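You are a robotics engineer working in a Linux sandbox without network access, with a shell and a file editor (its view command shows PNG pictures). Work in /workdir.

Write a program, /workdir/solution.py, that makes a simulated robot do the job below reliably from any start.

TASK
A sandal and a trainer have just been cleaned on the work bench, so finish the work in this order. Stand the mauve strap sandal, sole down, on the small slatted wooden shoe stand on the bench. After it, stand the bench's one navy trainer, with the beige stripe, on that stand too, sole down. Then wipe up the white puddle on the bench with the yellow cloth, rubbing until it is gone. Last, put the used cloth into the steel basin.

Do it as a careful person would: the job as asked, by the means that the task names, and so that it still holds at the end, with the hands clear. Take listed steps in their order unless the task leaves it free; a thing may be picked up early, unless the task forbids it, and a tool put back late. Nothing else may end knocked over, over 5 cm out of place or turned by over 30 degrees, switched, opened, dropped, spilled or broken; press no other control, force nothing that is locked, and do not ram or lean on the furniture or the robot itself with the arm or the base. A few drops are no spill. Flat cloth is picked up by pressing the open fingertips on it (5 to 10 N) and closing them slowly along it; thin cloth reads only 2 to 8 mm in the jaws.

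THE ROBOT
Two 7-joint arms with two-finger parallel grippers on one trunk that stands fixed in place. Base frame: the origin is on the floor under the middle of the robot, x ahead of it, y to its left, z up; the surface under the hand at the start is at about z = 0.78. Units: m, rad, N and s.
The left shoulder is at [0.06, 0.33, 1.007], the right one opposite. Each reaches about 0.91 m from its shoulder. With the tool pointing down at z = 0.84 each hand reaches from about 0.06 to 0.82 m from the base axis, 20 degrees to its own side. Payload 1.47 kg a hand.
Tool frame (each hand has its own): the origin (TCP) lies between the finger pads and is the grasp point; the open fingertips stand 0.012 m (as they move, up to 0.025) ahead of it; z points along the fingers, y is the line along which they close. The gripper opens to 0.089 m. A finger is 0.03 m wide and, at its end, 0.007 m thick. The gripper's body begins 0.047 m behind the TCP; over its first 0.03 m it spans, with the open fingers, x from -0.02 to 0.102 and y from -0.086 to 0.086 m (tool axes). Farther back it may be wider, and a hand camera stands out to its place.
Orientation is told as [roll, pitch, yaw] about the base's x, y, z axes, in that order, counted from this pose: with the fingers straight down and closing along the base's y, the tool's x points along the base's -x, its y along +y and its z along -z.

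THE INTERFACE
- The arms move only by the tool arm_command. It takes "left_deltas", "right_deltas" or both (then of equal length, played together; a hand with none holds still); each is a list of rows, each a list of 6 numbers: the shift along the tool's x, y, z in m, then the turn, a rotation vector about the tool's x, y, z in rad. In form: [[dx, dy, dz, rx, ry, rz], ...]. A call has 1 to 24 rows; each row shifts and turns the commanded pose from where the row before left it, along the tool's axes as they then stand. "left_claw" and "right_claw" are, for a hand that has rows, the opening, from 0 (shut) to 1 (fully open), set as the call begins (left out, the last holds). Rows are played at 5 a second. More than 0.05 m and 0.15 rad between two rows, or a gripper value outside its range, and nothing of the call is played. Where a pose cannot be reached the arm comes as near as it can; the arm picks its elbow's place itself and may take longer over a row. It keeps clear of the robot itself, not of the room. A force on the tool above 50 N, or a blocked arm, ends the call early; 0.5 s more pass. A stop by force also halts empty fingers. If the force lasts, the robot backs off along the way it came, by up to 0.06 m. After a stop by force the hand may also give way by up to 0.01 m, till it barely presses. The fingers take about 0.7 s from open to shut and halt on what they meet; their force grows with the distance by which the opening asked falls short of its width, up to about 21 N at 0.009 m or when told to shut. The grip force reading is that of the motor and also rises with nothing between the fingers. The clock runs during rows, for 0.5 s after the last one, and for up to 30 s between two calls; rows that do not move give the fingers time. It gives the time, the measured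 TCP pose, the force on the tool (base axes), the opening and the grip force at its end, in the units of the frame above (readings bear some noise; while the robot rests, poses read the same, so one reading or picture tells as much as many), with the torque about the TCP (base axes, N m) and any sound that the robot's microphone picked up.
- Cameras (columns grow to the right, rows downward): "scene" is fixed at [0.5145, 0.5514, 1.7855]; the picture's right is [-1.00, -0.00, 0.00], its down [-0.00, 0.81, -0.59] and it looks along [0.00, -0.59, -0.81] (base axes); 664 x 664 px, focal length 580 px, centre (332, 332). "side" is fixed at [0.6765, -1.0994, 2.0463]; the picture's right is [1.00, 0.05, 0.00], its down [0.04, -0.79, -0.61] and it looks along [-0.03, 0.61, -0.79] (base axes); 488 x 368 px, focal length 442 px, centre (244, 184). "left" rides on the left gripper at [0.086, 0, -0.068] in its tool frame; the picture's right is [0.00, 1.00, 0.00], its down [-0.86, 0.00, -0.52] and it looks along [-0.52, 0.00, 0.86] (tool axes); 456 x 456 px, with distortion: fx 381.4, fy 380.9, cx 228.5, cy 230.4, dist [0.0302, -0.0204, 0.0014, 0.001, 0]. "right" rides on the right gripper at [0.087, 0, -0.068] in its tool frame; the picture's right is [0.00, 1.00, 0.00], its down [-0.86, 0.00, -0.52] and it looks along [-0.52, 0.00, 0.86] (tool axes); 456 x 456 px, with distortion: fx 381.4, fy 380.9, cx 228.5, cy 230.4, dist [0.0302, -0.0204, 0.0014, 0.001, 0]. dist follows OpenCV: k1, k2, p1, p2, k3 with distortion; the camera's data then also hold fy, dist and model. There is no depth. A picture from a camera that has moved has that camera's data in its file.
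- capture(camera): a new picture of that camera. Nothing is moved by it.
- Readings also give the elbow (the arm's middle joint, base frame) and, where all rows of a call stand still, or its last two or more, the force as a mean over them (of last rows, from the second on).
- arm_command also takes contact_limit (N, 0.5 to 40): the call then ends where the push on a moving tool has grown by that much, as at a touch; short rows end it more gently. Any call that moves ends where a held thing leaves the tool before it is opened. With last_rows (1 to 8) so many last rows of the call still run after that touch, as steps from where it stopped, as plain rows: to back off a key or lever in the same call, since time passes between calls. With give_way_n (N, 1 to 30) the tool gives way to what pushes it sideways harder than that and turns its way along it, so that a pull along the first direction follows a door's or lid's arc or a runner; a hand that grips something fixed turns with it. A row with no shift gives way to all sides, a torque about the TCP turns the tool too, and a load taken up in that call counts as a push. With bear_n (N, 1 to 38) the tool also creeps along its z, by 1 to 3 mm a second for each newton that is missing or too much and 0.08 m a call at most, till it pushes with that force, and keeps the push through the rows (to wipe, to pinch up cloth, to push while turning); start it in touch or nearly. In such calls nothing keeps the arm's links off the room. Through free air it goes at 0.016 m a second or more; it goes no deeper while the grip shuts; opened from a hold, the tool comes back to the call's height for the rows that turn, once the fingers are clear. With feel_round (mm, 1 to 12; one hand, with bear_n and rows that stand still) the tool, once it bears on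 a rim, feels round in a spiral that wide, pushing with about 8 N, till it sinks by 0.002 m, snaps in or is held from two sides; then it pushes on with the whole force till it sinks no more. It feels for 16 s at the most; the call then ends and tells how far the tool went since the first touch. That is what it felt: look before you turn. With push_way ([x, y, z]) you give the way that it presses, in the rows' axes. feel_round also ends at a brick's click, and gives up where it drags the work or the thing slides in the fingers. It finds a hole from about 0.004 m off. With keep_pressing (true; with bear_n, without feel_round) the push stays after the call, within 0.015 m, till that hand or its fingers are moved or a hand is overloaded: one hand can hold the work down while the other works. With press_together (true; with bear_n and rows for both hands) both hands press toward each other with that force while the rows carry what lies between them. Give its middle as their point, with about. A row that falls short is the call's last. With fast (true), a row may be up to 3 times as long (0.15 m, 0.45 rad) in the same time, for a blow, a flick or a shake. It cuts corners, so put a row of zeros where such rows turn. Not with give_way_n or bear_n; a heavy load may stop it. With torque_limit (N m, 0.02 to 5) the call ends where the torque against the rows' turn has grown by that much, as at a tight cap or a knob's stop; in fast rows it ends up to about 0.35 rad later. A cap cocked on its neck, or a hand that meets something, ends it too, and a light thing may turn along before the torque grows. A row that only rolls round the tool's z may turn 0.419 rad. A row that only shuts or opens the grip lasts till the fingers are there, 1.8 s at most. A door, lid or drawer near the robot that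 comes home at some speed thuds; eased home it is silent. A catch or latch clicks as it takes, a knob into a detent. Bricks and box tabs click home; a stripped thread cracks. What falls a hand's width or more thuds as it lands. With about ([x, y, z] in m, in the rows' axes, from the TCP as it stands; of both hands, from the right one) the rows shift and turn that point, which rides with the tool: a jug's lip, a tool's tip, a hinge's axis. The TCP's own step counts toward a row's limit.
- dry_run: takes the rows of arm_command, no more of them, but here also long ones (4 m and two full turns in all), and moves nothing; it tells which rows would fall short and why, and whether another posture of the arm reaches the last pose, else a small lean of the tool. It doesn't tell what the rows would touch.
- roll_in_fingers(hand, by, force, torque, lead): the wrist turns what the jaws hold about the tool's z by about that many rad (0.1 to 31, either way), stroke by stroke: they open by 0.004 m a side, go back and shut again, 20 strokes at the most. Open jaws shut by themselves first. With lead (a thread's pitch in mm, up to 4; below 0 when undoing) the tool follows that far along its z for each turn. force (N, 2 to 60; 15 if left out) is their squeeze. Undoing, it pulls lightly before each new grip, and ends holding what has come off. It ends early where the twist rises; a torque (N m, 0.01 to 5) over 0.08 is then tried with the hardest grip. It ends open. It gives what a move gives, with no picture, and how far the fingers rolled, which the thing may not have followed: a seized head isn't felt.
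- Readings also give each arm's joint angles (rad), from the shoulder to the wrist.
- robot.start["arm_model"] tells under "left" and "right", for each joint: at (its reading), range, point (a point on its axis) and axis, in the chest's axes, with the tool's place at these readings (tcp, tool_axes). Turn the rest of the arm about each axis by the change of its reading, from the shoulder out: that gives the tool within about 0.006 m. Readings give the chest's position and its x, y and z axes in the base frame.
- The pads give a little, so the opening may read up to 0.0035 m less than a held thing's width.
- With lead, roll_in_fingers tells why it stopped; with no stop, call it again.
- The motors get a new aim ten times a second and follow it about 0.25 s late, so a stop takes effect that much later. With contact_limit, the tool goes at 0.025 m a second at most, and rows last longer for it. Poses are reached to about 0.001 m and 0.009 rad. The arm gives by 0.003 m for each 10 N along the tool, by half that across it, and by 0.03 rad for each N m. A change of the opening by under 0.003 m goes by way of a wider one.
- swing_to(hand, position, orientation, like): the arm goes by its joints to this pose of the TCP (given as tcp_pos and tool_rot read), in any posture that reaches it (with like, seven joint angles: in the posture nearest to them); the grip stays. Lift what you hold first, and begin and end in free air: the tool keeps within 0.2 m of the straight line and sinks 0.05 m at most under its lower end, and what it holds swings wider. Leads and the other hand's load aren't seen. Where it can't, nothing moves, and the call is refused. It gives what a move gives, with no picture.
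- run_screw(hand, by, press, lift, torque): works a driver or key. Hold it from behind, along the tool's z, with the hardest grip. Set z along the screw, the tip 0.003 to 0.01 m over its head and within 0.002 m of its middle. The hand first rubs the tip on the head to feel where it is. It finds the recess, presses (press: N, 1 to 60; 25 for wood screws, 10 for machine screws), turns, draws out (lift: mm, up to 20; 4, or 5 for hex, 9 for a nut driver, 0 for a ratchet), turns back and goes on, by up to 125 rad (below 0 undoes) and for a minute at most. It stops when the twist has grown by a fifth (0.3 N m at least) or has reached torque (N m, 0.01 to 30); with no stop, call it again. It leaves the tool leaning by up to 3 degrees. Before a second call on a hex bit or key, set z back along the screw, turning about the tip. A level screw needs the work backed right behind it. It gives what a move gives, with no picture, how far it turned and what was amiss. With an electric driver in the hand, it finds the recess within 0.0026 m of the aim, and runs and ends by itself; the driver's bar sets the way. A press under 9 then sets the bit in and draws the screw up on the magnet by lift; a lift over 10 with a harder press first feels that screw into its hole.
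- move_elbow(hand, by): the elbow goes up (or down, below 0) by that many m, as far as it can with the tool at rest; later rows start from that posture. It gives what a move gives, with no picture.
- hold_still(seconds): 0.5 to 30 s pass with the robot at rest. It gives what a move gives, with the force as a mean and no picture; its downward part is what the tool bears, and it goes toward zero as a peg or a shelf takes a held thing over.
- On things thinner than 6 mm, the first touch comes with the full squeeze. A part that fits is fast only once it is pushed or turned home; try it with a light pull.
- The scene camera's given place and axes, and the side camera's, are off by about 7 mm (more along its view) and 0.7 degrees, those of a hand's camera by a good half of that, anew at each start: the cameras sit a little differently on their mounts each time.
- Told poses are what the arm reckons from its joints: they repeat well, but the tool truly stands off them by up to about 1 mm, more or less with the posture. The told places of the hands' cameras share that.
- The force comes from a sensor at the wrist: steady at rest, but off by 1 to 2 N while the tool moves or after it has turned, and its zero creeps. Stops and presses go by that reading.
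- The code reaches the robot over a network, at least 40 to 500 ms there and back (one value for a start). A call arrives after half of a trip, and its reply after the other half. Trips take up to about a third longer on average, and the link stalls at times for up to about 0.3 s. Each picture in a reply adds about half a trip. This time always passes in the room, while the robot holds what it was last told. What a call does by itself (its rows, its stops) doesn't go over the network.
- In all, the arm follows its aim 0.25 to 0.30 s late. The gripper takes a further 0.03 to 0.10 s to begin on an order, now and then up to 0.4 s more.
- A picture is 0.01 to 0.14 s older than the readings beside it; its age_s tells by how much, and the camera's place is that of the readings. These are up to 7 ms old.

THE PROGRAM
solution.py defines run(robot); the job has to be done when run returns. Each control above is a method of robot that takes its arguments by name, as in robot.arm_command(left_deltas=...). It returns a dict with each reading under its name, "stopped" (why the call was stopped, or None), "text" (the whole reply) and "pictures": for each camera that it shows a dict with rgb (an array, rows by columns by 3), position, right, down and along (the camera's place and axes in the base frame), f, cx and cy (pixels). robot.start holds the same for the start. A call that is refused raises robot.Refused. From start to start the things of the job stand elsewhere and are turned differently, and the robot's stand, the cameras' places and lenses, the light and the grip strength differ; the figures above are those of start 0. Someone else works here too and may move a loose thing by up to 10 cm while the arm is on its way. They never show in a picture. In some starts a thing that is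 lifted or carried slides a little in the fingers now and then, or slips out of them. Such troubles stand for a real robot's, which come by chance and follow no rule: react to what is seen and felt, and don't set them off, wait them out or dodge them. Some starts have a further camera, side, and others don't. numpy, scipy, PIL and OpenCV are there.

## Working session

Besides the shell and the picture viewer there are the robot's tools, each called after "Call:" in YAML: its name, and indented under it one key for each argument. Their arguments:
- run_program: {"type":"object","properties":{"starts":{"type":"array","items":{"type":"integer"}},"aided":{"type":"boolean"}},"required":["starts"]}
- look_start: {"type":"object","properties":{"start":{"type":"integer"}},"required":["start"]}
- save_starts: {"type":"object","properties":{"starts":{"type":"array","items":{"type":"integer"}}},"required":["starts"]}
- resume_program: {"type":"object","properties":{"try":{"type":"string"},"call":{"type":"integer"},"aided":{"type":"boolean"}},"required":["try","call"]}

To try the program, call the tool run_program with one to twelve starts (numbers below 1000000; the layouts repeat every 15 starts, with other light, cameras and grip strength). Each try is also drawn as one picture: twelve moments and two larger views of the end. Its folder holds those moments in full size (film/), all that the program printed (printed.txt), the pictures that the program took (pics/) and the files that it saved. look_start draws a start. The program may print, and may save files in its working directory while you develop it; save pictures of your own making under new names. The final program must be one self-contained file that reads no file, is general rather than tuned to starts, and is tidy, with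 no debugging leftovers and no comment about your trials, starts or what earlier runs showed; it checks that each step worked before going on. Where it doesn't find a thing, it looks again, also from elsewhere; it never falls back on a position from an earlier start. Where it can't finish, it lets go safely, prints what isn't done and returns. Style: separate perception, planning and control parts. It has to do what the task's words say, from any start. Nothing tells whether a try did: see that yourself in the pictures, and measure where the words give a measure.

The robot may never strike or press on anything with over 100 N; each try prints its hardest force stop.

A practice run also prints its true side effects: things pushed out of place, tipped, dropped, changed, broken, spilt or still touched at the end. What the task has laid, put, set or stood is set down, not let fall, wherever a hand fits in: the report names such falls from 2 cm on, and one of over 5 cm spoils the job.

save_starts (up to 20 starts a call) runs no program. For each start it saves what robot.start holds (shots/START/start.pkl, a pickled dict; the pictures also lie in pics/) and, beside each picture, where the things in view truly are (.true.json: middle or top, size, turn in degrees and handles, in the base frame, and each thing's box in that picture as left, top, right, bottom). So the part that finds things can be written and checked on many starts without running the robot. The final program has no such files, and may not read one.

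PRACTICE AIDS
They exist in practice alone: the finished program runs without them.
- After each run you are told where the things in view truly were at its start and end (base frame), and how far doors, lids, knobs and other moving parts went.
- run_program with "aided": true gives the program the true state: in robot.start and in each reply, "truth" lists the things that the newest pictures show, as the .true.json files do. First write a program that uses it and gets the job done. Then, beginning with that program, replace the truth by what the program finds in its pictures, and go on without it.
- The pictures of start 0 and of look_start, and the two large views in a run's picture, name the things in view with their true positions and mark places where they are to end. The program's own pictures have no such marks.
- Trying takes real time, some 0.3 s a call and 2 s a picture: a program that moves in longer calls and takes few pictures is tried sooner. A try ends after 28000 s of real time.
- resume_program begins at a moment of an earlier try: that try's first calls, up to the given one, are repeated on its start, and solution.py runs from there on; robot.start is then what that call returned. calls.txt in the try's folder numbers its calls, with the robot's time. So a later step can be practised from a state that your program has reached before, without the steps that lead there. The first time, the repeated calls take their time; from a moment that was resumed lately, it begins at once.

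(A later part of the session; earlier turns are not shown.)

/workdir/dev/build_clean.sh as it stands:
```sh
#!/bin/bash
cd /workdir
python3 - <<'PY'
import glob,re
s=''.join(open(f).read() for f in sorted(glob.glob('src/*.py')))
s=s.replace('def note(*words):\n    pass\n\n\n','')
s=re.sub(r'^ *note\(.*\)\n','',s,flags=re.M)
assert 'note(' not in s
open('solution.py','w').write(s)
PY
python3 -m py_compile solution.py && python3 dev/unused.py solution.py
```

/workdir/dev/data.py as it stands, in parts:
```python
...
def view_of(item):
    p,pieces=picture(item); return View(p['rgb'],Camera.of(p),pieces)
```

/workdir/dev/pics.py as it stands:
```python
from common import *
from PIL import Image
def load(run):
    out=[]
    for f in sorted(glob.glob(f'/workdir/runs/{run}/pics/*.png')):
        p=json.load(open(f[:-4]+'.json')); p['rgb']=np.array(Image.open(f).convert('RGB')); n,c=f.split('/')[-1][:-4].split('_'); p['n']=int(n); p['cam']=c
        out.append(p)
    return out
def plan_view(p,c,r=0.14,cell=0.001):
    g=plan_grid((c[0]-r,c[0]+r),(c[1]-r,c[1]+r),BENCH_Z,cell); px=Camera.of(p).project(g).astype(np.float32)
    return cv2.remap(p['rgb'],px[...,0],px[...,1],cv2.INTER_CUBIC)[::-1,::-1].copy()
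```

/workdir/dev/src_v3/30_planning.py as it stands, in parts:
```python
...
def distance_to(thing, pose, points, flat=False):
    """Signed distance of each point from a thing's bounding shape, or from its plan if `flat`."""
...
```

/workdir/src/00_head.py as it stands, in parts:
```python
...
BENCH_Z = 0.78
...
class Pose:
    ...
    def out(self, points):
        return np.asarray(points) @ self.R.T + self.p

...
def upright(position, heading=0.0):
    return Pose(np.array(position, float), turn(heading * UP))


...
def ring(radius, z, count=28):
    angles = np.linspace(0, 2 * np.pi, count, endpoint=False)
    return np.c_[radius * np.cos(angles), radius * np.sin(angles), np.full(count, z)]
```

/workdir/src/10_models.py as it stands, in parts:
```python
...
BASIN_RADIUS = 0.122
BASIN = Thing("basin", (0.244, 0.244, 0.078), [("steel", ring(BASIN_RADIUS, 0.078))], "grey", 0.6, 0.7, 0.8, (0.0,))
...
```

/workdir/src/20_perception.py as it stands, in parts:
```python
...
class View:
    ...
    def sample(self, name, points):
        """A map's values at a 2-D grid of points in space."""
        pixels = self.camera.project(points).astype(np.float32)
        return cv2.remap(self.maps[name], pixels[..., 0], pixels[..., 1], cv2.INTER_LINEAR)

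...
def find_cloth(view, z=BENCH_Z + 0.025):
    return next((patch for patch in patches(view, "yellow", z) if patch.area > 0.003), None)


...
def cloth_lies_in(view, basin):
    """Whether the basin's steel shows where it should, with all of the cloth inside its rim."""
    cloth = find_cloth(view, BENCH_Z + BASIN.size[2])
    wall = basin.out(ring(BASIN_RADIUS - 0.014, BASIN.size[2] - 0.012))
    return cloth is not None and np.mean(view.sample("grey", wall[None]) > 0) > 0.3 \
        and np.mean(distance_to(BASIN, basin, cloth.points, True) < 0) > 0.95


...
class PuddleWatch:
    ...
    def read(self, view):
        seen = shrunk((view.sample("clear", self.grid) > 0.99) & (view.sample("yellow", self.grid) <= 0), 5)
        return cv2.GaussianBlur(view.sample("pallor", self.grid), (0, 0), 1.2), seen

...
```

```bash
cd /workdir; sed -n 1090,1520p solution.py
```

```text
    def park(self, hand):
        if np.linalg.norm(self.aim[hand].p - park_pose(hand).p) > 0.02:
            self.travel(hand, park_pose(hand))

    def press_along(self, hand, points, force, step):
        """Slide the tool through level points while it presses down on what is under it."""
        poses, here = [], self.aim[hand]
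        for point in points:
            poses += path(hand, here, Pose(point, here.R).at_height(here.p[2]), step)
            here = poses[-1]
        return self.follow(hand, poses, bear_n=force, push_way=[float(v) for v in -UP @ here.R])


# ======================================================================== the job

ATTEMPTS = 8
MOST_PASSES = 9
THINGS = {thing.name: thing for thing in (STAND, SANDAL, TRAINER, BASIN)}


class Job:
    def __init__(self, robot):
        self.rig = Rig(robot)
        self.eyes = Eyes(robot, self.rig)
        self.poses = {}
        self.dropped = set()
        self.failures = Counter()
        self.passed_over = defaultdict(list)
        self.puddle = None
        self.wiping_hand = None

    # ---- keeping track of the things

    @property
    def stand(self):
        return self.poses[STAND.name]

    def known(self, *left_out):
        names = [thing.name for thing in left_out if thing is not None]
        return [(THINGS[name], pose) for name, pose in self.poses.items() if name not in names]

    def rests_at(self, thing, spot):
        """The ways in which a thing may lie at about this place."""
        if thing not in GRIPS:
            return [partial(standing, BENCH_Z)]
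        outside = distance_to(STAND, self.stand, spot, True)
        rests = [(partial(standing, BENCH_Z), outside > -0.06),
                 (partial(standing, BENCH_Z + STAND.size[2]), outside < 0.06),
                 (partial(propped, thing, self.stand), thing.name in self.dropped and -0.06 < outside < 0.14)]
        return [rest for rest, possible in rests if possible]

    def use(self, hand):
        self.rig.park(HANDS[hand == "left"])

    def arms_aside(self):
        for hand in HANDS:
            self.rig.park(hand)

    def nearer_hand(self, point):
        return min(HANDS, key=lambda hand: np.linalg.norm(point - SHOULDER[hand]))

    def look_down(self, hand, target, distance, slant=0.0):
        pose = view_pose(hand, target, distance, slant)
        if pose is not None:
            self.use(hand)
            self.rig.travel(hand, pose)
        return self.eyes.look(hand)

    def views_all_round(self):
        """Ever more views of the bench: fixed cameras, again with the arms aside, then the hands' cameras."""
        if any(np.linalg.norm(self.rig.aim[hand].p - park_pose(hand).p) > 0.02 for hand in HANDS):
            yield self.eyes.look("scene")
        self.arms_aside()
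        for name in self.eyes.fixed:
            yield self.eyes.look(name)
        for x, y in product((0.45, 0.75), (0.55, 0.2, -0.15, -0.5)):
            target = np.array([x, y, BENCH_Z])
            yield self.look_down(self.nearer_hand(target), target, 0.48)

    def find(self, name, detect):
        """Look round till `detect` finds something; places that were passed over get another chance last."""
        for view in self.views_all_round():
            found = detect(view)
            if found is not None:
                return found
        if self.passed_over.pop(name, None):
            return self.find(name, detect)
        raise GiveUp(f"the {name} is nowhere to be seen")

    def sight(self, thing, view, not_at=()):
        """See a thing in a view and remember its pose."""
        sighting = search(thing, view, partial(self.rests_at, thing), self.poses.get(thing.name), not_at)
        if sighting is not None:
            self.poses[thing.name] = sighting.pose
        return sighting

    def locate(self, thing):
        return self.find(thing.name, lambda view: self.sight(thing, view, self.passed_over[thing.name])).pose

    def inspect(self, thing, hand):
        """Measure a thing closely with a hand's camera, from further angles if it does not show well.
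        If it does not show at all, what was seen there from afar is passed over from then on."""
        expected = self.poses[thing.name]
        for slant in (0.0, 0.4, -0.35):
            middle = self.poses[thing.name].p + 0.5 * thing.size[2] * UP
            distance = 0.13 + 0.8 * thing.size[0] + 0.1 * abs(slant)
            sighting = self.sight(thing, self.look_down(hand, middle, distance, slant))
            if sighting is not None and sighting.seen > 0.75 and sighting.match > thing.good_match:
                return sighting
        self.passed_over[thing.name].append(expected.p)
        return None

    def measure(self, thing):
        """Find a thing and make sure of it from close by."""
        for _ in range(ATTEMPTS):
            if self.inspect(thing, self.nearer_hand(self.locate(thing).p)) is not None:
                return
        raise GiveUp(f"the {thing.name} could not be made out from close by")

    def survey(self):
        """Measure the stand, correct the scene camera by it, and see roughly where the other things are."""
        self.arms_aside()
        scene = self.eyes.look("scene")
        self.measure(STAND)
        rough = judge(STAND, fit(STAND, self.stand, scene, 0.032), scene)
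        if is_sound(STAND, rough) and np.linalg.norm(self.stand.p - rough.pose.p) < 0.08:
            self.eyes.bias["scene"] = self.stand.p - rough.pose.p
            scene.camera = scene.camera.shifted(self.eyes.bias["scene"])
        for thing in (SANDAL, TRAINER, BASIN):
            self.sight(thing, scene)
        self.puddle = find_puddle(scene, self.occupied)

    def recheck(self, thing):
        """Notice with the scene camera if a large thing has been moved; tells whether it has."""
        view, before = self.eyes.look("scene"), self.poses[thing.name]
        now = fit(thing, before, view, 0.032, 0.001)
        moved = displacement(thing, before, now) > 0.04 and is_sound(thing, judge(thing, now, view))
        if moved:
            for other, pose in self.known():
                if other is thing or thing is STAND and stands_on(before, pose):
                    self.poses[other.name] = now @ before.inverse() @ pose
        return moved

    # ---- the shoes

    def plan_shoe(self, shoe, hands):
        """The easiest transfer, or None. A grip counts as harder each time that it fails."""
        hindrances = []
        if shoe is not TRAINER and TRAINER.name in self.poses:
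            hindrances.append(room_for(TRAINER, TRAINER_WAIST, self.poses[TRAINER.name], self.stand))
        if self.puddle is not None:
            hindrances.append(room_to_wipe(shoe, self.puddle, self.stand))
        pose, others = self.poses[shoe.name], self.known(shoe, STAND)
        plans = [plan_transfer(shoe, grip, pose, self.stand, others, hands, hindrances) for grip in GRIPS[shoe]]
        return min(filter(None, plans), default=None,
                   key=lambda plan: plan.cost + 2 * GRIPS[shoe].index(plan.grip) + 4 * self.failures[plan.grip])

    def hover_over(self, shoe, plan):
        pose = self.poses[shoe.name]
        self.use(plan.hand)
        return self.rig.travel(plan.hand, (pose @ plan.hold).shifted(HOVER * pose.R[:, 2])) == DONE

    def still_there(self, shoe, hand):
        """Whether the hovering hand sees the shoe where it was measured; if so, its place is refined."""
        expected, view = self.poses[shoe.name], self.eyes.look(hand)
        sighting = judge(shoe, fit(shoe, expected, view, 0.008), view)
        offset = expected.inverse() @ sighting.pose
        if sighting.match < shoe.good_match or np.any(np.abs((*offset.p[:2], offset.heading)) > (0.022, 0.009, 0.1)):
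            return False
        self.poses[shoe.name] = expected @ upright((0.0, 0.7 * offset.p[1], 0.0), 0.5 * offset.heading)
        return True

    def holds(self, hand, grip):
        return grip.widths[0] < self.rig.width(hand) < grip.widths[1]

    def pick_up(self, shoe, plan):
        rig, hand, grip, pose = self.rig, plan.hand, plan.grip, self.poses[shoe.name]
        pick = pose @ plan.hold
        rig.move(hand, pick.shifted((HOVER - 0.02) * pose.R[:, 2]), step=0.02)
        if rig.move(hand, pick, step=0.01, contact_limit=5) != DONE:
            return False
        rig.grip(hand, 0.0)
        if not self.holds(hand, grip):
            return False
        freeing = way_out(shoe, pose, self.stand) + 0.008 * UP
        slope = np.linalg.norm(pose.R[:2, 2])
        lifted = raised(pose.shifted(freeing), 0.03 + 0.15 * slope) @ plan.hold
        return rig.move(hand, pick.shifted(freeing), lifted, step=0.012) == DONE and self.holds(hand, grip)

    def carry_and_set_down(self, shoe, plan):
        rig, hand, grip = self.rig, plan.hand, plan.grip
        for _ in range(3):
            place = self.stand @ plan.slot @ plan.release
            way = carry_path(shoe, plan, rig.aim[hand], place, self.known(shoe))
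            if rig.move(hand, *way, step=0.03) != DONE or not self.holds(hand, grip):
                return False
            if not self.recheck(STAND):
                break
        outcome = rig.move(hand, place.shifted(-0.004 * UP), step=0.01, contact_limit=5)
        self.poses[shoe.name] = self.stand @ plan.slot
        return outcome in (DONE, TOUCHED) and self.holds(hand, grip)

    def let_go(self, hand, lower=False):
        """Open the hand and rise; with `lower`, first set down whatever it holds where it is."""
        rig = self.rig
        if lower and 0.0015 < rig.width(hand) < FULL_OPENING - 0.002:
            rig.move(hand, rig.aim[hand].at_height(BENCH_Z + 0.025), step=0.01, contact_limit=5)
        if rig.width(hand) < FULL_OPENING - 0.002:
            rig.grip(hand, 1.0)
        if rig.aim[hand].p[2] < TRAVEL_Z - 0.01:
            rig.move(hand, rig.aim[hand].at_height(TRAVEL_Z), step=0.025)

    def transfer(self, shoe, plan):
        """Take the shoe under the hovering hand to its slot and let go; tells whether it was set down there."""
        set_down = self.pick_up(shoe, plan) and self.carry_and_set_down(shoe, plan)
        self.let_go(plan.hand, lower=not set_down)
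        if not set_down:
            self.dropped.add(shoe.name)
            self.failures[plan.grip] += 1
        return set_down

    def shelve(self, shoe):
        """Bring a shoe to the stand, till a close look shows it standing where it was set down."""
        hand, set_down, doubted = None, False, None
        for attempts_left in range(ATTEMPTS, -1, -1):
            if not set_down:
                self.locate(shoe)
                plan = self.plan_shoe(shoe, HANDS)
                hand = plan.hand if plan else self.nearer_hand(self.poses[shoe.name].p)
            expected, sighting = self.poses[shoe.name], self.inspect(shoe, hand)
            if sighting is None:
                set_down = False
                continue
            shelved = stands_on(self.stand, sighting.pose)
            if shelved and (set_down and displacement(shoe, expected, sighting.pose) < 0.06 or attempts_left == 0):
                return
            plan = self.plan_shoe(shoe, (hand,)) or self.plan_shoe(shoe, HANDS)
            if shelved and plan is None:
                return
            set_down = False
            if attempts_left and plan is not None and self.hover_over(shoe, plan):
                hand = plan.hand
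                measured_twice = doubted is not None and displacement(shoe, doubted, sighting.pose) < 0.01
                doubted = sighting.pose
                if self.still_there(shoe, hand) or measured_twice:
                    set_down, doubted = self.transfer(shoe, plan), None
                    shoe = CREASED_SANDAL if shoe is SANDAL else shoe
        raise GiveUp(f"the {shoe.name} could not be stood on the stand")

    # ---- the cloth

    def occupied(self, points):
        return np.min([distance_to(thing, pose, points, True) for thing, pose in self.known()], axis=0) < 0.02

    def holds_cloth(self, hand):
        return 0.0012 < self.rig.width(hand) < 0.02

    def plan_rub(self, hand, points):
        return plan_press(hand, points, 0.0, self.known(), CLOTH_HANG, bearing(self.stand.p - points.mean(axis=0)))

    def choose_wiping_hand(self, cloth, puddle):
        def cost(hand):
            return min(50, plan_press(hand, [cloth.heart], FULL_OPENING, self.known(), CLOTH_HANG)[0]) \
                + min(50, self.plan_rub(hand, puddle.points[::50])[0]) \
                + min(50, plan_drop(hand, self.poses[BASIN.name])[0])
        return min(HANDS, key=cost)

    def pinch_cloth(self, hand):
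        rig = self.rig
        cloth = find_cloth(self.look_down(hand, self.find("cloth", find_cloth).heart, 0.32))
        if cloth is None:
            return False
        spot, support = pinch_spot(cloth, self.stand, self.poses[BASIN.name], self.known())
        width = FULL_OPENING * (0.6 if support is BASIN else 1.0)
        cost, axes = plan_press(hand, [spot], width, self.known(support), CLOTH_HANG)
        pick = Pose(spot - fingertip_length(width) * axes[:, 2], axes)
        if not np.isfinite(cost) or rig.travel(hand, pick.shifted(0.11 * UP)) != DONE:
            return False
        if not cloth_lies_at(self.eyes.look(hand), spot):
            return False
        rig.grip(hand, width / FULL_OPENING)
        rig.move(hand, pick.shifted(-0.005 * UP), step=0.01, contact_limit=4)
        rig.grip(hand, 0.0, bear_n=5)
        lifted = rig.aim[hand].at_height(BENCH_Z + CLOTH_HANG + (0.0 if support is None else BASIN.size[2]))
        return self.holds_cloth(hand) and rig.move(hand, lifted, step=0.025) == DONE and self.holds_cloth(hand)

    def take_cloth(self, hand):
        for _ in range(ATTEMPTS):
            if self.holds_cloth(hand):
                return
            self.let_go(hand)
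            if self.pinch_cloth(hand):
                return
        raise GiveUp("the cloth could not be picked up")

    def carry_cloth(self, hand, *targets):
        here = self.rig.aim[hand]
        round_stand = [Pose(point, here.R) for point in detour(here.p, targets[0].p, self.stand)]
        return self.rig.move(hand, *round_stand, *targets, step=0.03) == DONE and self.holds_cloth(hand)

    def rub(self, hand, wet, margin, crosswise):
        """One pass of strokes over the wet place; tells whether it was made in full."""
        rig = self.rig
        strokes = wiping_strokes(wet, margin, crosswise, self.stand, self.known())
        cost, axes = self.plan_rub(hand, along_strokes(strokes)) if len(strokes) else (np.inf, None)
        if not np.isfinite(cost):
            raise GiveUp("the puddle is out of reach")
        back = -fingertip_length(0.0) * axes[:, 2]
        first = Pose(wet.mean(axis=0) + back, axes)
        if not self.carry_cloth(hand, first.at_height(BENCH_Z + CLOTH_HANG), first.shifted(0.04 * UP)):
            return False
        rig.move(hand, first.shifted(-0.005 * UP), step=0.01, contact_limit=4)
        outcome = rig.press_along(hand, list(strokes + back) + [first.p], 7, 0.02)
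        rig.move(hand, rig.aim[hand].at_height(BENCH_Z + CLOTH_HANG), step=0.03)
        return outcome == DONE and self.holds_cloth(hand)

    def inspect_puddle(self, hand, spot):
        """The puddle at this spot as a hand's camera shows it, or None."""
        for slant in (0.0, 0.4, -0.35):
            view = self.look_down(hand, spot, 0.32, slant)
            puddle = find_puddle(view, lambda point: not near_any(point, [spot]))
            if puddle is not None:
                return puddle
        self.passed_over["puddle"].append(spot)
        return None

    def prepare_wiping(self):
        """The hand to wipe with, and the puddle from afar and from close by."""
        def ruled_out(point):
            return self.occupied(point) or near_any(point, self.passed_over["puddle"])

        for _ in range(ATTEMPTS):
            puddle = self.find("puddle", lambda view: find_puddle(view, ruled_out))
            cloth = self.find("cloth", find_cloth)
            self.measure(BASIN)
            hand = self.choose_wiping_hand(cloth, puddle)
            close = self.inspect_puddle(hand, puddle.heart)
            if close is not None:
                return hand, puddle, close
            self.arms_aside()
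        raise GiveUp("the puddle could not be made out from close by")

    def wipe(self):
        """Rub till a further pass finds nothing left to take up."""
        self.arms_aside()
        scene = self.eyes.look("scene")
        hand, puddle, close = self.prepare_wiping()
        self.wiping_hand, wet = hand, close.points
        watch = PuddleWatch(scene, puddle, self.occupied)
        stand_by = plan_stand_by(hand, wet, scene, self.stand)
        passes = 0
        for _ in range(MOST_PASSES):
            self.take_cloth(hand)
            margin = min(0.015 * (passes - 1), 0.01)
            if not (self.rub(hand, wet, margin, passes % 2) and self.carry_cloth(hand, stand_by)):
                continue
            passes += 1
            traces = watch.traces(self.eyes.look("scene"))
            if len(traces) == 0:
                return
            if passes > 2:
                wet = np.vstack([wet, traces])
        if passes == 0:
            raise GiveUp("the puddle could not be rubbed")
        print("Not done in full: marks still show where the puddle was.")

    def lay_in_basin(self, hand):
        rig = self.rig
        for _ in range(3):
            cost, high, low = plan_drop(hand, self.poses[BASIN.name])
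            if not np.isfinite(cost):
                raise GiveUp("the basin is out of reach")
            if not self.carry_cloth(hand, high):
                return False
            if not self.recheck(BASIN):
                break
        outcome = rig.move(hand, low, step=0.015, contact_limit=6)
        laid = outcome in (DONE, TOUCHED) and self.holds_cloth(hand)
        rig.grip(hand, 0.6)
        rig.move(hand, high, step=0.025)
        return laid

    def put_cloth_away(self):
        hand = self.wiping_hand
        for _ in range(ATTEMPTS):
            self.take_cloth(hand)
            laid = self.lay_in_basin(hand)
            self.let_go(hand)
            basin = self.poses[BASIN.name]
            if laid and cloth_lies_in(self.look_down(hand, basin.p + 0.04 * UP, 0.33), basin):
                return
        raise GiveUp("the cloth is not in the basin")

    # ---- the end

    def confirm_shoes(self):
        """See that both shoes still stand on the stand, and put them back if not."""
        self.withdraw()
        self.recheck(STAND)
        scene = self.eyes.look("scene")
        for shoe in (CREASED_SANDAL, TRAINER):
            left_at = self.poses[shoe.name]
            sighting = judge(shoe, fit(shoe, left_at, scene), scene)
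            if not is_sound(shoe, sighting) or displacement(shoe, left_at, sighting.pose) > 0.04:
                sighting = self.inspect(shoe, self.nearer_hand(left_at.p))
                if sighting is None or not stands_on(self.stand, sighting.pose):
                    self.shelve(shoe)

    def withdraw(self):
        for hand in HANDS:
            self.let_go(hand, lower=True)
            self.rig.park(hand)


def run(robot):
    job = Job(robot)
    steps = [("find the shoe stand", job.survey),
             ("stand the sandal on the stand", lambda: job.shelve(SANDAL)),
             ("stand the trainer on the stand", lambda: job.shelve(TRAINER)),
             ("wipe up the puddle", job.wipe),
             ("put the cloth in the basin", job.put_cloth_away),
             ("see that the shoes still stand there", job.confirm_shoes)]
    try:
        while steps:
            steps[0][1]()
            steps.pop(0)
    except (GiveUp, robot.Refused) as reason:
        print(f"Stopped because {reason}. Not done: {'; '.join(name for name, _ in steps)}.")
    finally:
        job.withdraw()
```

```bash
cd /workdir/dev; cat > t17.py <<'EOF'
from data import *
v=view_of(('h',511,'016_start511','124_right')); b=upright((0.61,0.05,BENCH_Z))
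print(open('runs/016_start511/calls.txt').read()[-600:])
for p in ((0.61,0.05),(0.60,0.05),(0.62,0.06),(0.6,0.03),(0.63,0.04)):
    b=upright((*p,BENCH_Z))
    cl=find_cloth(v,BENCH_Z+BASIN.size[2]); wall=b.out(ring(BASIN_RADIUS-0.014,BASIN.size[2]-0.012))
    print(p,np.mean(v.sample('grey',wall[None])>0),np.mean(distance_to(BASIN,b,cl.points,True)<0))
EOF
cd /workdir; PYTHONPATH=dev python3 dev/t17.py; PYTHONPATH=dev python3 dev/t16.py
```

```text
Traceback (most recent call last):
  File "/workdir/dev/t17.py", line 1, in <module>
    from data import *
  File "/workdir/dev/data.py", line 1, in <module>
    from pics import *
  File "/workdir/dev/pics.py", line 1, in <module>
    from common import *
  File "/workdir/dev/common.py", line 4, in <module>
    exec(compile(_src,'solution','exec'))
    ~~~~^^^^^^^^^^^^^^^^^^^^^^^^^^^^^^^^^
  File "solution", line 12, in <module>
    def true_pose(T,thing):
    ^^^^^^^^^^
ModuleNotFoundError: No module named 'cv2'
Traceback (most recent call last):
  File "/workdir/dev/t16.py", line 1, in <module>
    from data import *
  File "/workdir/dev/data.py", line 1, in <module>
    from pics import *
  File "/workdir/dev/pics.py", line 1, in <module>
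    from common import *
  File "/workdir/dev/common.py", line 4, in <module>
    exec(compile(_src,'solution','exec'))
    ~~~~^^^^^^^^^^^^^^^^^^^^^^^^^^^^^^^^^
  File "solution", line 12, in <module>
    def true_pose(T,thing):
    ^^^^^^^^^^
ModuleNotFoundError: No module named 'cv2'
```

```bash
cd /workdir; echo $PYTHONPATH; python3 dev/t17.py; python3 dev/t16.py
```

```text
76 161.7 s arm_command
77 167.1 s arm_command
78 168.0 s arm_command
79 170.0 s arm_command
80 175.4 s arm_command
81 176.3 s arm_command
82 176.4 s capture
83 182.6 s arm_command
84 183.4 s arm_command
85 185.8 s arm_command
86 191.3 s arm_command
87 196.7 s arm_command
88 198.3 s arm_command
89 200.4 s arm_command
90 205.0 s arm_command
91 205.1 s capture
92 208.9 s arm_command
93 209.0 s capture
94 216.0 s arm_command
95 217.2 s arm_command
96 219.3 s arm_command
97 220.5 s arm_command
98 221.9 s arm_command
99 222.1 s capture
100 226.9 s arm_command
101 227.0 s capture
102 227.2 s capture

(0.61, 0.05) 0.32142857142857145 1.0
(0.6, 0.05) 0.32142857142857145 0.9991801038535119
(0.62, 0.06) 0.42857142857142855 1.0
(0.6, 0.03) 0.25 0.9830554796392457
(0.63, 0.04) 0.32142857142857145 1.0
45 [(0.61, 1.0, 22), (0.96, 1.0, 413), (1.0, 1.0, 2), (1.0, 1.0, 6), (1.0, 1.0, 12), (1.0, 1.0, 19)] [(1.0, 1.0, 12), (1.0, 1.0, 2), (1.0, 1.0, 6)]
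511 trainer as basin None
511 trainer as basin None
511 trainer as basin None
511 cloth in basin? True
517 dustpan as stand None
517 dustpan as stand None
517 shoe stand (array([ 0.71, -0.16,  0.78]), np.float64(0.62), 0.78, 0.99, np.float64(1.0))
511 basin (array([ 0.77, -0.24,  0.78]), np.float64(1.0), 1.0, 0.65, np.float64(1.0))
```

```bash
cd /workdir; sed -i 's/np.mean(view.sample("grey", wall\[None\]) > 0) > 0.3 /np.mean(view.sample("grey", wall[None]) > 0) > 0.5 /' src/20_perception.py; dev/build_clean.sh; grep -n 'wall\[None\]' solution.py; cp solution.py dev/clean_v4.py; cp -r src dev/src_v4; md5sum solution.py
```

```text
unused run 1505
536:    return cloth is not None and np.mean(view.sample("grey", wall[None]) > 0) > 0.5 \
2f47f432ed60cc8c4d73e39c05745267  solution.py
```

Call:
run_program:
  starts: [511,517,600,601,602,603,604,605,606,607,608,609]

```text
start 511: the program ran to its end; ended at 219 s after 96 calls; force stops 0; side effects: none; picture: runs/020_start511/film.png
truly, at the start (base frame, m): mauve sandal middle [0.461, 0.556, 0.798], turned 81.0 degrees; slatted shoe stand top [0.607, 0.225, 0.846], turned -90.0 degrees; navy trainer middle [0.35, 0.41, 0.836], turned -90.0 degrees; yellow cloth middle [0.375, 0.075, 0.796], its own corners [[0.295, 0.09, 0.781], [0.369, 0.021, 0.78], [0.472, 0.038, 0.815], [0.349, 0.123, 0.802]], 21% lying open; steel basin middle [0.761, -0.252, 0.819], turned -153.0 degrees; sandal instep strap middle [0.481, 0.545, 0.843], its own corners [[0.491, 0.511, 0.804], [0.503, 0.586, 0.804], [0.473, 0.591, 0.804], [0.461, 0.516, 0.804]], 51% lying open; sandal toe strap middle [0.407, 0.565, 0.814], its own corners [[0.415, 0.515, 0.786], [0.43, 0.609, 0.786], [0.399, 0.614, 0.786],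 [0.383, 0.52, 0.786]], 71% lying open; sandal heel strap middle [0.543, 0.54, 0.818], its own corners [[0.495, 0.51, 0.807], [0.507, 0.586, 0.807], [0.507, 0.586, 0.829], [0.495, 0.51, 0.829]], 24% lying open; slatted shoe stand middle [0.607, 0.225, 0.813], turned -90.0 degrees
truly, at the end (base frame, m): mauve sandal middle [0.609, 0.359, 0.864], turned 92.0 degrees; slatted shoe stand top [0.607, 0.225, 0.846], turned -90.0 degrees; navy trainer middle [0.599, 0.073, 0.902], turned -91.0 degrees; yellow cloth middle [0.772, -0.249, 0.805], its own corners [[0.835, -0.306, 0.794], [0.785, -0.268, 0.785], [0.736, -0.226, 0.785], [0.79, -0.294, 0.807]], 11% lying open; steel basin middle [0.761, -0.252, 0.819], turned -153.0 degrees
truly, parts that move: small spray bottle trigger turns from 0 (shut) to 20 (open) degrees: -0 at the start, -0 to -0 on the way, -0 at the end; light switch rocker turns from -7 (shut) to 7 (open) degrees: 7 at the start, 7 to 7 on the way, 7 at the end

start 517: the program ran to its end; ended at 259 s after 102 calls; force stops 0; side effects: none; picture: runs/020_start517/film.png
truly, at the start (base frame, m): mauve sandal middle [0.616, 0.183, 0.798], turned -99.0 degrees; slatted shoe stand top [0.707, -0.175, 0.846], turned -90.0 degrees; navy trainer middle [0.45, 0.01, 0.836], turned -90.0 degrees; yellow cloth middle [0.475, -0.325, 0.796], its own corners [[0.395, -0.31, 0.781], [0.469, -0.379, 0.78], [0.572, -0.362, 0.815], [0.449, -0.277, 0.802]], 21% lying open; steel basin middle [0.828, -0.595, 0.819], turned -131.0 degrees; sandal heel strap middle [0.534, 0.199, 0.818], its own corners [[0.582, 0.229, 0.807], [0.571, 0.153, 0.807], [0.571, 0.153, 0.829], [0.582, 0.229, 0.829]], 23% lying open; sandal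 instep strap middle [0.596, 0.195, 0.843], its own corners [[0.586, 0.229, 0.804], [0.574, 0.153, 0.804], [0.604, 0.148, 0.804], [0.616, 0.224, 0.804]], 52% lying open
truly, at the end (base frame, m): mauve sandal middle [0.706, -0.028, 0.864], turned -90.0 degrees; slatted shoe stand top [0.707, -0.175, 0.846], turned -90.0 degrees; navy trainer middle [0.705, -0.304, 0.902], turned -91.0 degrees; yellow cloth middle [0.843, -0.602, 0.808], its own corners [[0.891, -0.658, 0.797], [0.835, -0.615, 0.784], [0.82, -0.566, 0.784], [0.867, -0.664, 0.819]], 10% lying open; steel basin middle [0.828, -0.595, 0.819], turned -131.0 degrees
truly, parts that move: small spray bottle trigger turns from 0 (shut) to 20 (open) degrees: -0 at the start, -0 to -0 on the way, -0 at the end

start 600: the program ran to its end; ended at 253 s after 104 calls; force stops 0; side effects: none; picture: runs/020_start600/film.png
truly, at the start (base frame, m): mauve sandal middle [0.595, 0.291, 0.798], turned 78.0 degrees; slatted shoe stand top [0.657, -0.025, 0.846], turned -90.0 degrees; navy trainer middle [0.4, 0.16, 0.836], turned -90.0 degrees; yellow cloth middle [0.425, -0.175, 0.796], its own corners [[0.345, -0.16, 0.781], [0.419, -0.229, 0.78], [0.522, -0.212, 0.815], [0.399, -0.127, 0.802]], 21% lying open; steel basin middle [0.74, -0.509, 0.819], turned -119.0 degrees; sandal toe strap middle [0.541, 0.302, 0.814], its own corners [[0.547, 0.252, 0.786], [0.567, 0.346, 0.786], [0.535, 0.352, 0.786], [0.516, 0.259, 0.786]], 70% lying open; sandal instep strap middle [0.615, 0.279, 0.843], its own corners [[0.623, 0.244, 0.804], [0.638, 0.319, 0.804], [0.609, 0.326, 0.804], [0.593, 0.251, 0.804]], 51% lying open; slatted shoe stand middle [0.657, -0.025, 0.813], turned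 -90.0 degrees; sandal heel strap middle [0.676, 0.271, 0.818], its own corners [[0.626, 0.244, 0.807], [0.642, 0.319, 0.807], [0.642, 0.319, 0.829], [0.626, 0.244, 0.829]], 22% lying open
truly, at the end (base frame, m): mauve sandal middle [0.657, 0.108, 0.864], turned 92.0 degrees; slatted shoe stand top [0.657, -0.025, 0.846], turned -90.0 degrees; navy trainer middle [0.656, -0.151, 0.902], turned -91.0 degrees; yellow cloth middle [0.75, -0.507, 0.805], its own corners [[0.805, -0.58, 0.801], [0.77, -0.528, 0.784], [0.708, -0.456, 0.785], [0.759, -0.556, 0.819]], 12% lying open; steel basin middle [0.74, -0.509, 0.819], turned -119.0 degrees; crumb of dried mud middle [0.506, -0.647, 0.787], turned 30.0 degrees
truly, parts that move: small spray bottle trigger turns from 0 (shut) to 20 (open) degrees: -0 at the start, -0 to -0 on the way, -0 at the end; light switch rocker turns from -7 (shut) to 7 (open) degrees: 7 at the start, 7 to 7 on the way, 7 at the end

start 601: the program ran to its end; ended at 232 s after 95 calls; force stops 0; side effects: none; picture: runs/020_start601/film.png
truly, at the start (base frame, m): mauve sandal middle [0.461, 0.556, 0.798], turned 81.0 degrees; slatted shoe stand top [0.607, 0.225, 0.846], turned -90.0 degrees; navy trainer middle [0.35, 0.41, 0.836], turned -90.0 degrees; yellow cloth middle [0.375, 0.075, 0.796], its own corners [[0.295, 0.09, 0.781], [0.369, 0.021, 0.78], [0.472, 0.038, 0.815], [0.349, 0.123, 0.802]], 21% lying open; steel basin middle [0.761, -0.252, 0.819], turned -153.0 degrees; sandal instep strap middle [0.481, 0.545, 0.843], its own corners [[0.491, 0.511, 0.804], [0.503, 0.586, 0.804], [0.473, 0.591, 0.804], [0.461, 0.516, 0.804]], 51% lying open; sandal toe strap middle [0.407, 0.565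, 0.814], its own corners [[0.415, 0.515, 0.786], [0.43, 0.609, 0.786], [0.399, 0.614, 0.786], [0.383, 0.52, 0.786]], 71% lying open; sandal heel strap middle [0.543, 0.54, 0.818], its own corners [[0.495, 0.51, 0.807], [0.507, 0.586, 0.807], [0.507, 0.586, 0.829], [0.495, 0.51, 0.829]], 24% lying open; slatted shoe stand middle [0.607, 0.225, 0.813], turned -90.0 degrees
truly, at the end (base frame, m): mauve sandal middle [0.603, 0.357, 0.864], turned 92.0 degrees; slatted shoe stand top [0.607, 0.225, 0.846], turned -90.0 degrees; navy trainer middle [0.597, 0.097, 0.902], turned -89.0 degrees; yellow cloth middle [0.766, -0.252, 0.806], its own corners [[0.768, -0.273, 0.784], [0.808, -0.249, 0.785], [0.671, -0.215, 0.804], [0.786, -0.291, 0.804]], 12% lying open; steel basin middle [0.761, -0.252, 0.819], turned -153.0 degrees
truly, parts that move: small spray bottle trigger turns from 0 (shut) to 20 (open) degrees: -0 at the start, -0 to -0 on the way, -0 at the end; light switch rocker turns from -7 (shut) to 7 (open) degrees: 7 at the start, 7 to 7 on the way, 7 at the end

start 602: the program ran to its end; ended at 258 s after 102 calls; force stops 0; side effects: none; picture: runs/020_start602/film.png
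truly, at the start (base frame, m): mauve sandal middle [0.597, 0.295, 0.798], turned 103.0 degrees; slatted shoe stand top [0.707, -0.175, 0.846], turned -90.0 degrees; navy trainer middle [0.45, 0.01, 0.836], turned -90.0 degrees; yellow cloth middle [0.475, -0.325, 0.796], its own corners [[0.395, -0.31, 0.781], [0.469, -0.379, 0.78], [0.572, -0.362, 0.815], [0.449, -0.277, 0.802]], 21% lying open; steel basin middle [0.779, -0.585, 0.819], turned 28.0 degrees; slatted shoe stand middle [0.707, -0.175, 0.813], turned -90.0 degrees
truly, at the end (base frame, m): mauve sandal middle [0.717, -0.022, 0.864], turned 91.0 degrees; slatted shoe stand top [0.707, -0.175, 0.846], turned -90.0 degrees; navy trainer middle [0.695, -0.271, 0.902], turned -88.0 degrees; yellow cloth middle [0.792, -0.59, 0.806], its own corners [[0.856, -0.643, 0.807], [0.799, -0.592, 0.788], [0.752, -0.578, 0.785], [0.812, -0.637, 0.79]], 11% lying open; steel basin middle [0.779, -0.585, 0.819], turned 28.0 degrees
truly, parts that move: small spray bottle trigger turns from 0 (shut) to 20 (open) degrees: -0 at the start, -0 to -0 on the way, -0 at the end; left bench drawer slides from 0 (shut) to 320 (open) mm: 0 at the start, 0 to 0 on the way, 0 at the end; light switch rocker turns from -7 (shut) to 7 (open) degrees: 7 at the start, 7 to 7 on the way, 7 at the end

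start 603: the program ran to its end; ended at 252 s after 101 calls; force stops 0; side effects: none; picture: runs/020_start603/film.png
truly, at the start (base frame, m): mauve sandal middle [0.561, 0.224, 0.798], turned 91.0 degrees; slatted shoe stand top [0.657, -0.125, 0.846], turned -90.0 degrees; navy trainer middle [0.4, 0.06, 0.836], turned -90.0 degrees; yellow cloth middle [0.425, -0.275, 0.796], its own corners [[0.345, -0.26, 0.781], [0.419, -0.329, 0.78], [0.522, -0.312, 0.815], [0.399, -0.227, 0.802]], 21% lying open; steel basin middle [0.514, -0.505, 0.819], turned -1.0 degrees; sandal toe strap middle [0.506, 0.223, 0.814], its own corners [[0.523, 0.176, 0.786], [0.521, 0.271, 0.786], [0.489, 0.27, 0.786], [0.491, 0.175, 0.786]], 70% lying open; sandal instep strap middle [0.583, 0.217, 0.843], its own corners [[0.598, 0.185, 0.804], [0.597, 0.262, 0.804], [0.567, 0.261, 0.804], [0.568, 0.184, 0.804]], 53% lying open; sandal heel strap middle [0.644, 0.223, 0.818], its own corners [[0.602, 0.185, 0.807], [0.601, 0.262, 0.807], [0.601, 0.262, 0.829], [0.602, 0.185, 0.829]], 23% lying open
truly, at the end (base frame, m): mauve sandal middle [0.659, 0.004, 0.864], turned 90.0 degrees; slatted shoe stand top [0.657, -0.125, 0.846], turned -90.0 degrees; navy trainer middle [0.654, -0.252, 0.902], turned -90.0 degrees; yellow cloth middle [0.523, -0.501, 0.804], its own corners [[0.602, -0.484, 0.804], [0.528, -0.525, 0.786], [0.421, -0.507, 0.795], [0.533, -0.552, 0.802]], 13% lying open; steel basin middle [0.514, -0.505, 0.819], turned -1.0 degrees
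truly, parts that move: small spray bottle trigger turns from 0 (shut) to 20 (open) degrees: -0 at the start, -0 to -0 on the way, -0 at the end

start 604: the program ran to its end; ended at 261 s after 102 calls; force stops 0; side effects: none; picture: runs/020_start604/film.png
truly, at the start (base frame, m): mauve sandal middle [0.591, 0.305, 0.798], turned 88.0 degrees; slatted shoe stand top [0.757, -0.025, 0.846], turned -90.0 degrees; navy trainer middle [0.5, 0.16, 0.836], turned -90.0 degrees; yellow cloth middle [0.525, -0.175, 0.796], its own corners [[0.445, -0.16, 0.781], [0.519, -0.229, 0.78], [0.622, -0.212, 0.815], [0.499, -0.127, 0.802]], 21% lying open; steel basin middle [0.626, -0.399, 0.819], turned 7.0 degrees; sandal toe strap middle [0.536, 0.307, 0.814], its own corners [[0.55, 0.259, 0.786], [0.554, 0.354, 0.786], [0.522, 0.355, 0.786], [0.518, 0.26, 0.786]], 70% lying open; sandal instep strap middle [0.612, 0.297, 0.843], its own corners [[0.626, 0.264, 0.804], [0.629, 0.34, 0.804], [0.599, 0.342, 0.804], [0.596, 0.265, 0.804]], 51% lying open; sandal heel strap middle [0.674, 0.299, 0.818], its own corners [[0.63, 0.264, 0.807], [0.633, 0.34, 0.807], [0.633, 0.34, 0.829], [0.63, 0.264, 0.829]], 24% lying open
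truly, at the end (base frame, m): mauve sandal middle [0.765, 0.103, 0.864], turned 93.0 degrees; slatted shoe stand top [0.757, -0.025, 0.846], turned -90.0 degrees; navy trainer middle [0.755, -0.155, 0.902], turned -90.0 degrees; yellow cloth middle [0.631, -0.393, 0.803], its own corners [[0.706, -0.453, 0.808], [0.648, -0.377, 0.794], [0.573, -0.376, 0.784], [0.653, -0.45, 0.808]], 13% lying open; steel basin middle [0.626, -0.399, 0.819], turned 7.0 degrees
truly, parts that move: small spray bottle trigger turns from 0 (shut) to 20 (open) degrees: -0 at the start, -0 to -0 on the way, -0 at the end; left bench drawer slides from 0 (shut) to 320 (open) mm: 0 at the start, 0 to 0 on the way, 0 at the end

start 605: the program ran to its end; ended at 268 s after 99 calls; force stops 0; side effects: none; picture: runs/020_start605/film.png
truly, at the start (base frame, m): mauve sandal middle [0.768, 0.291, 0.798], turned 99.0 degrees; slatted shoe stand top [0.857, -0.025, 0.846], turned -90.0 degrees; navy trainer middle [0.6, 0.16, 0.836], turned -90.0 degrees; yellow cloth middle [0.625, -0.175, 0.796], its own corners [[0.545, -0.16, 0.781], [0.619, -0.229, 0.78], [0.722, -0.212, 0.815], [0.599, -0.127, 0.802]], 21% lying open; steel basin middle [0.714, -0.407, 0.819], turned 179.0 degrees; black school shoe middle [0.81, 0.588, 0.822], turned -89.0 degrees; black school shoe middle [0.822, 0.701, 0.823], turned -87.0 degrees
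truly, at the end (base frame, m): mauve sandal middle [0.852, 0.102, 0.864], turned 84.0 degrees; slatted shoe stand top [0.857, -0.025, 0.846], turned -90.0 degrees; navy trainer middle [0.845, -0.173, 0.902], turned -90.0 degrees; yellow cloth middle [0.723, -0.401, 0.803], its own corners [[0.734, -0.442, 0.784], [0.752, -0.401, 0.784], [0.704, -0.359, 0.784], [0.729, -0.449, 0.807]], 12% lying open; steel basin middle [0.714, -0.407, 0.819], turned 179.0 degrees
truly, parts that move: small spray bottle trigger turns from 0 (shut) to 20 (open) degrees: -0 at the start, -0 to -0 on the way, -0 at the end

start 606: the program ran to its end; ended at 240 s after 102 calls; force stops 0; side effects: none; picture: runs/020_start606/film.png
truly, at the start (base frame, m): mauve sandal middle [0.467, 0.627, 0.798], turned -153.0 degrees; slatted shoe stand top [0.607, 0.225, 0.846], turned -90.0 degrees; navy trainer middle [0.35, 0.41, 0.836], turned -90.0 degrees; yellow cloth middle [0.375, 0.075, 0.796], its own corners [[0.295, 0.09, 0.781], [0.369, 0.021, 0.78], [0.472, 0.038, 0.815], [0.349, 0.123, 0.802]], 21% lying open; steel basin middle [0.793, -0.17, 0.819], turned 92.0 degrees; slatted shoe stand middle [0.607, 0.225, 0.813], turned -90.0 degrees; sandal toe strap middle [0.492, 0.578, 0.814], its own corners [[0.527, 0.614, 0.786], [0.442, 0.57, 0.786], [0.457, 0.542, 0.786], [0.542, 0.585, 0.786]], 73% lying open
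truly, at the end (base frame, m): mauve sandal middle [0.607, 0.098, 0.864], turned 89.0 degrees; slatted shoe stand top [0.607, 0.225, 0.846], turned -90.0 degrees; navy trainer middle [0.606, 0.357, 0.902], turned -91.0 degrees; yellow cloth middle [0.802, -0.169, 0.805], its own corners [[0.844, -0.211, 0.791], [0.802, -0.166, 0.785], [0.732, -0.224, 0.784], [0.832, -0.205, 0.807]], 12% lying open; steel basin middle [0.793, -0.17, 0.819], turned 92.0 degrees
truly, parts that move: small spray bottle trigger turns from 0 (shut) to 20 (open) degrees: -0 at the start, -0 to -0 on the way, -0 at the end; light switch rocker turns from -7 (shut) to 7 (open) degrees: 7 at the start, 7 to 7 on the way, 7 at the end

start 607: the program ran to its end; ended at 289 s after 102 calls; force stops 0; side effects: none; picture: runs/020_start607/film.png
truly, at the start (base frame, m): mauve sandal middle [0.616, 0.183, 0.798], turned -99.0 degrees; slatted shoe stand top [0.707, -0.175, 0.846], turned -90.0 degrees; navy trainer middle [0.45, 0.01, 0.836], turned -90.0 degrees; yellow cloth middle [0.475, -0.325, 0.796], its own corners [[0.395, -0.31, 0.781], [0.469, -0.379, 0.78], [0.572, -0.362, 0.815], [0.449, -0.277, 0.802]], 21% lying open; steel basin middle [0.828, -0.595, 0.819], turned -131.0 degrees; black school shoe middle [0.661, 0.437, 0.822], turned -89.0 degrees; black school shoe middle [0.672, 0.551, 0.823], turned -87.0 degrees; slatted shoe stand middle [0.707, -0.175, 0.813], turned -90.0 degrees; sandal heel strap middle [0.534, 0.199, 0.818], its own corners [[0.582, 0.229, 0.807], [0.571, 0.153, 0.807], [0.571, 0.153, 0.829], [0.582, 0.229, 0.829]], 23% lying open; sandal instep strap middle [0.596, 0.195, 0.843], its own corners [[0.586, 0.229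, 0.804], [0.574, 0.153, 0.804], [0.604, 0.148, 0.804], [0.616, 0.224, 0.804]], 52% lying open
truly, at the end (base frame, m): mauve sandal middle [0.711, -0.046, 0.864], turned -87.0 degrees; slatted shoe stand top [0.707, -0.175, 0.846], turned -90.0 degrees; navy trainer middle [0.717, -0.212, 0.902], turned -84.0 degrees; yellow cloth middle [0.844, -0.608, 0.811], its own corners [[0.878, -0.561, 0.787], [0.846, -0.552, 0.784], [0.852, -0.633, 0.784], [0.888, -0.619, 0.817]], 13% lying open; steel basin middle [0.828, -0.595, 0.819], turned -131.0 degrees
truly, parts that move: small spray bottle trigger turns from 0 (shut) to 20 (open) degrees: -0 at the start, -0 to -0 on the way, -0 at the end; light switch rocker turns from -7 (shut) to 7 (open) degrees: 7 at the start, 7 to 7 on the way, 7 at the end

start 608: the program ran to its end; ended at 222 s after 97 calls; force stops 0; side effects: none; picture: runs/020_start608/film.png
truly, at the start (base frame, m): mauve sandal middle [0.75, 0.442, 0.798], turned 52.0 degrees; slatted shoe stand top [0.857, 0.075, 0.846], turned -90.0 degrees; navy trainer middle [0.6, 0.26, 0.836], turned -90.0 degrees; yellow cloth middle [0.625, -0.075, 0.796], its own corners [[0.545, -0.061, 0.781], [0.619, -0.129, 0.78], [0.722, -0.112, 0.815], [0.599, -0.027, 0.802]], 21% lying open; steel basin middle [0.8, -0.27, 0.819], turned -90.0 degrees
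truly, at the end (base frame, m): mauve sandal middle [0.851, 0.05, 0.864], turned 94.0 degrees; slatted shoe stand top [0.857, 0.075, 0.846], turned -90.0 degrees; navy trainer middle [0.855, 0.228, 0.902], turned -90.0 degrees; yellow cloth middle [0.807, -0.259, 0.806], its own corners [[0.853, -0.19, 0.805], [0.801, -0.274, 0.784], [0.748, -0.244, 0.784], [0.866, -0.327, 0.791]], 14% lying open; steel basin middle [0.8, -0.27, 0.819], turned -90.0 degrees
truly, parts that move: right bench drawer slides from 0 (shut) to 320 (open) mm: 0 at the start, 0 to 0 on the way, 0 at the end

start 609: the program ran to its end; ended at 248 s after 99 calls; force stops 0; side effects: none; picture: runs/020_start609/film.png
truly, at the start (base frame, m): mauve sandal middle [0.54, 0.629, 0.798], turned 57.0 degrees; slatted shoe stand top [0.707, 0.225, 0.846], turned -90.0 degrees; navy trainer middle [0.45, 0.41, 0.836], turned -90.0 degrees; yellow cloth middle [0.475, 0.075, 0.796], its own corners [[0.395, 0.09, 0.781], [0.469, 0.021, 0.78], [0.572, 0.038, 0.815], [0.449, 0.123, 0.802]], 21% lying open; steel basin middle [0.769, -0.25, 0.819], turned -177.0 degrees; sandal instep strap middle [0.554, 0.611, 0.844], its own corners [[0.549, 0.576, 0.804], [0.591, 0.64, 0.804], [0.566, 0.656, 0.804], [0.524, 0.592, 0.804]], 52% lying open; slatted shoe stand middle [0.707, 0.225, 0.813], turned -90.0 degrees; sandal heel strap middle [0.609, 0.582, 0.819], its own corners [[0.553, 0.574, 0.807], [0.594, 0.638, 0.807], [0.594, 0.638, 0.829], [0.553, 0.574, 0.829]], 25% lying open
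truly, at the end (base frame, m): mauve sandal middle [0.711, 0.378, 0.864], turned 91.0 degrees; slatted shoe stand top [0.707, 0.225, 0.846], turned -90.0 degrees; navy trainer middle [0.706, 0.07, 0.902], turned -92.0 degrees; yellow cloth middle [0.78, -0.236, 0.804], its own corners [[0.865, -0.23, 0.811], [0.795, -0.242, 0.784], [0.751, -0.216, 0.784], [0.83, -0.283, 0.821]], 11% lying open; steel basin middle [0.769, -0.25, 0.819], turned -177.0 degrees
truly, parts that move: small spray bottle trigger turns from 0 (shut) to 20 (open) degrees: -0 at the start, -0 to -0 on the way, -0 at the end; right bench drawer slides from 0 (shut) to 320 (open) mm: 0 at the start, 0 to 0 on the way, 0 at the end; light switch rocker turns from -7 (shut) to 7 (open) degrees: 7 at the start, 7 to 7 on the way, 7 at the end
```

```bash
cd /workdir; for d in runs/020_*; do echo "$d: $(cat $d/printed.txt | head -5)"; done; cat dev/t11.py; python3 dev/t11.py view/wipe020.png $(cd runs; ls -d 020_*); ls -la view/wipe020*
```

```text
runs/020_start511: 
runs/020_start517: 
runs/020_start600: 
runs/020_start601: 
runs/020_start602: 
runs/020_start603: 
runs/020_start604: 
runs/020_start605: 
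runs/020_start606: 
runs/020_start607: 
runs/020_start608: 
runs/020_start609: 
from pics import *
import sys
STANDS={}
for s in range(15):
    T=truth(s); STANDS[s]=true_pose(T,STAND)
rows=[]
for run in sys.argv[2:]:
    s=int(run.split('start')[1]); st=STANDS[s%15]
    P=[p for p in load(run) if p['cam']=='scene']
    c=st.p+[-0.222,0.01,0]
    rows+= [plan_view(P[0],c,0.1,0.001), plan_view(P[-1],c,0.1,0.001)]
    for im in rows[-2:]: cv2.putText(im,str(s),(4,194),cv2.FONT_HERSHEY_SIMPLEX,0.5,(255,255,255),1)
mont(rows,sys.argv[1],6,(200,200))
ends=[]
for run in sys.argv[2:]:
    s=int(run.split('start')[1]); st=STANDS[s%15]
    p=[p for p in load(run) if p['cam']=='scene'][-1]
    px=Camera.of(p).project(st.p+box((-0.3,0.2),(-0.62,0.3),(0,0.1))); lo=np.clip(px.min(0),0,664).astype(int); hi=np.clip(px.max(0),0,664).astype(int)
    m=(lo+hi)//2; r=max(hi-lo)//2; lo=np.clip(m-r,0,664-2*r if r<332 else 0); im=p['rgb'][lo[1]:lo[1]+2*r,lo[0]:lo[0]+2*r].copy(); im=cv2.resize(im,(320,320),interpolation=cv2.INTER_AREA)
    cv2.putText(im,str(s),(4,314),cv2.FONT_HERSHEY_SIMPLEX,0.5,(255,255,255),1); ends.append(im)
mont(ends,sys.argv[1].replace('.png','_end.png'),4,(320,320))
-rw-r--r-- 1 agent agent 1074477 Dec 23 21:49 view/wipe020.png
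-rw-r--r-- 1 agent agent 1865166 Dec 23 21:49 view/wipe020_end.png
```

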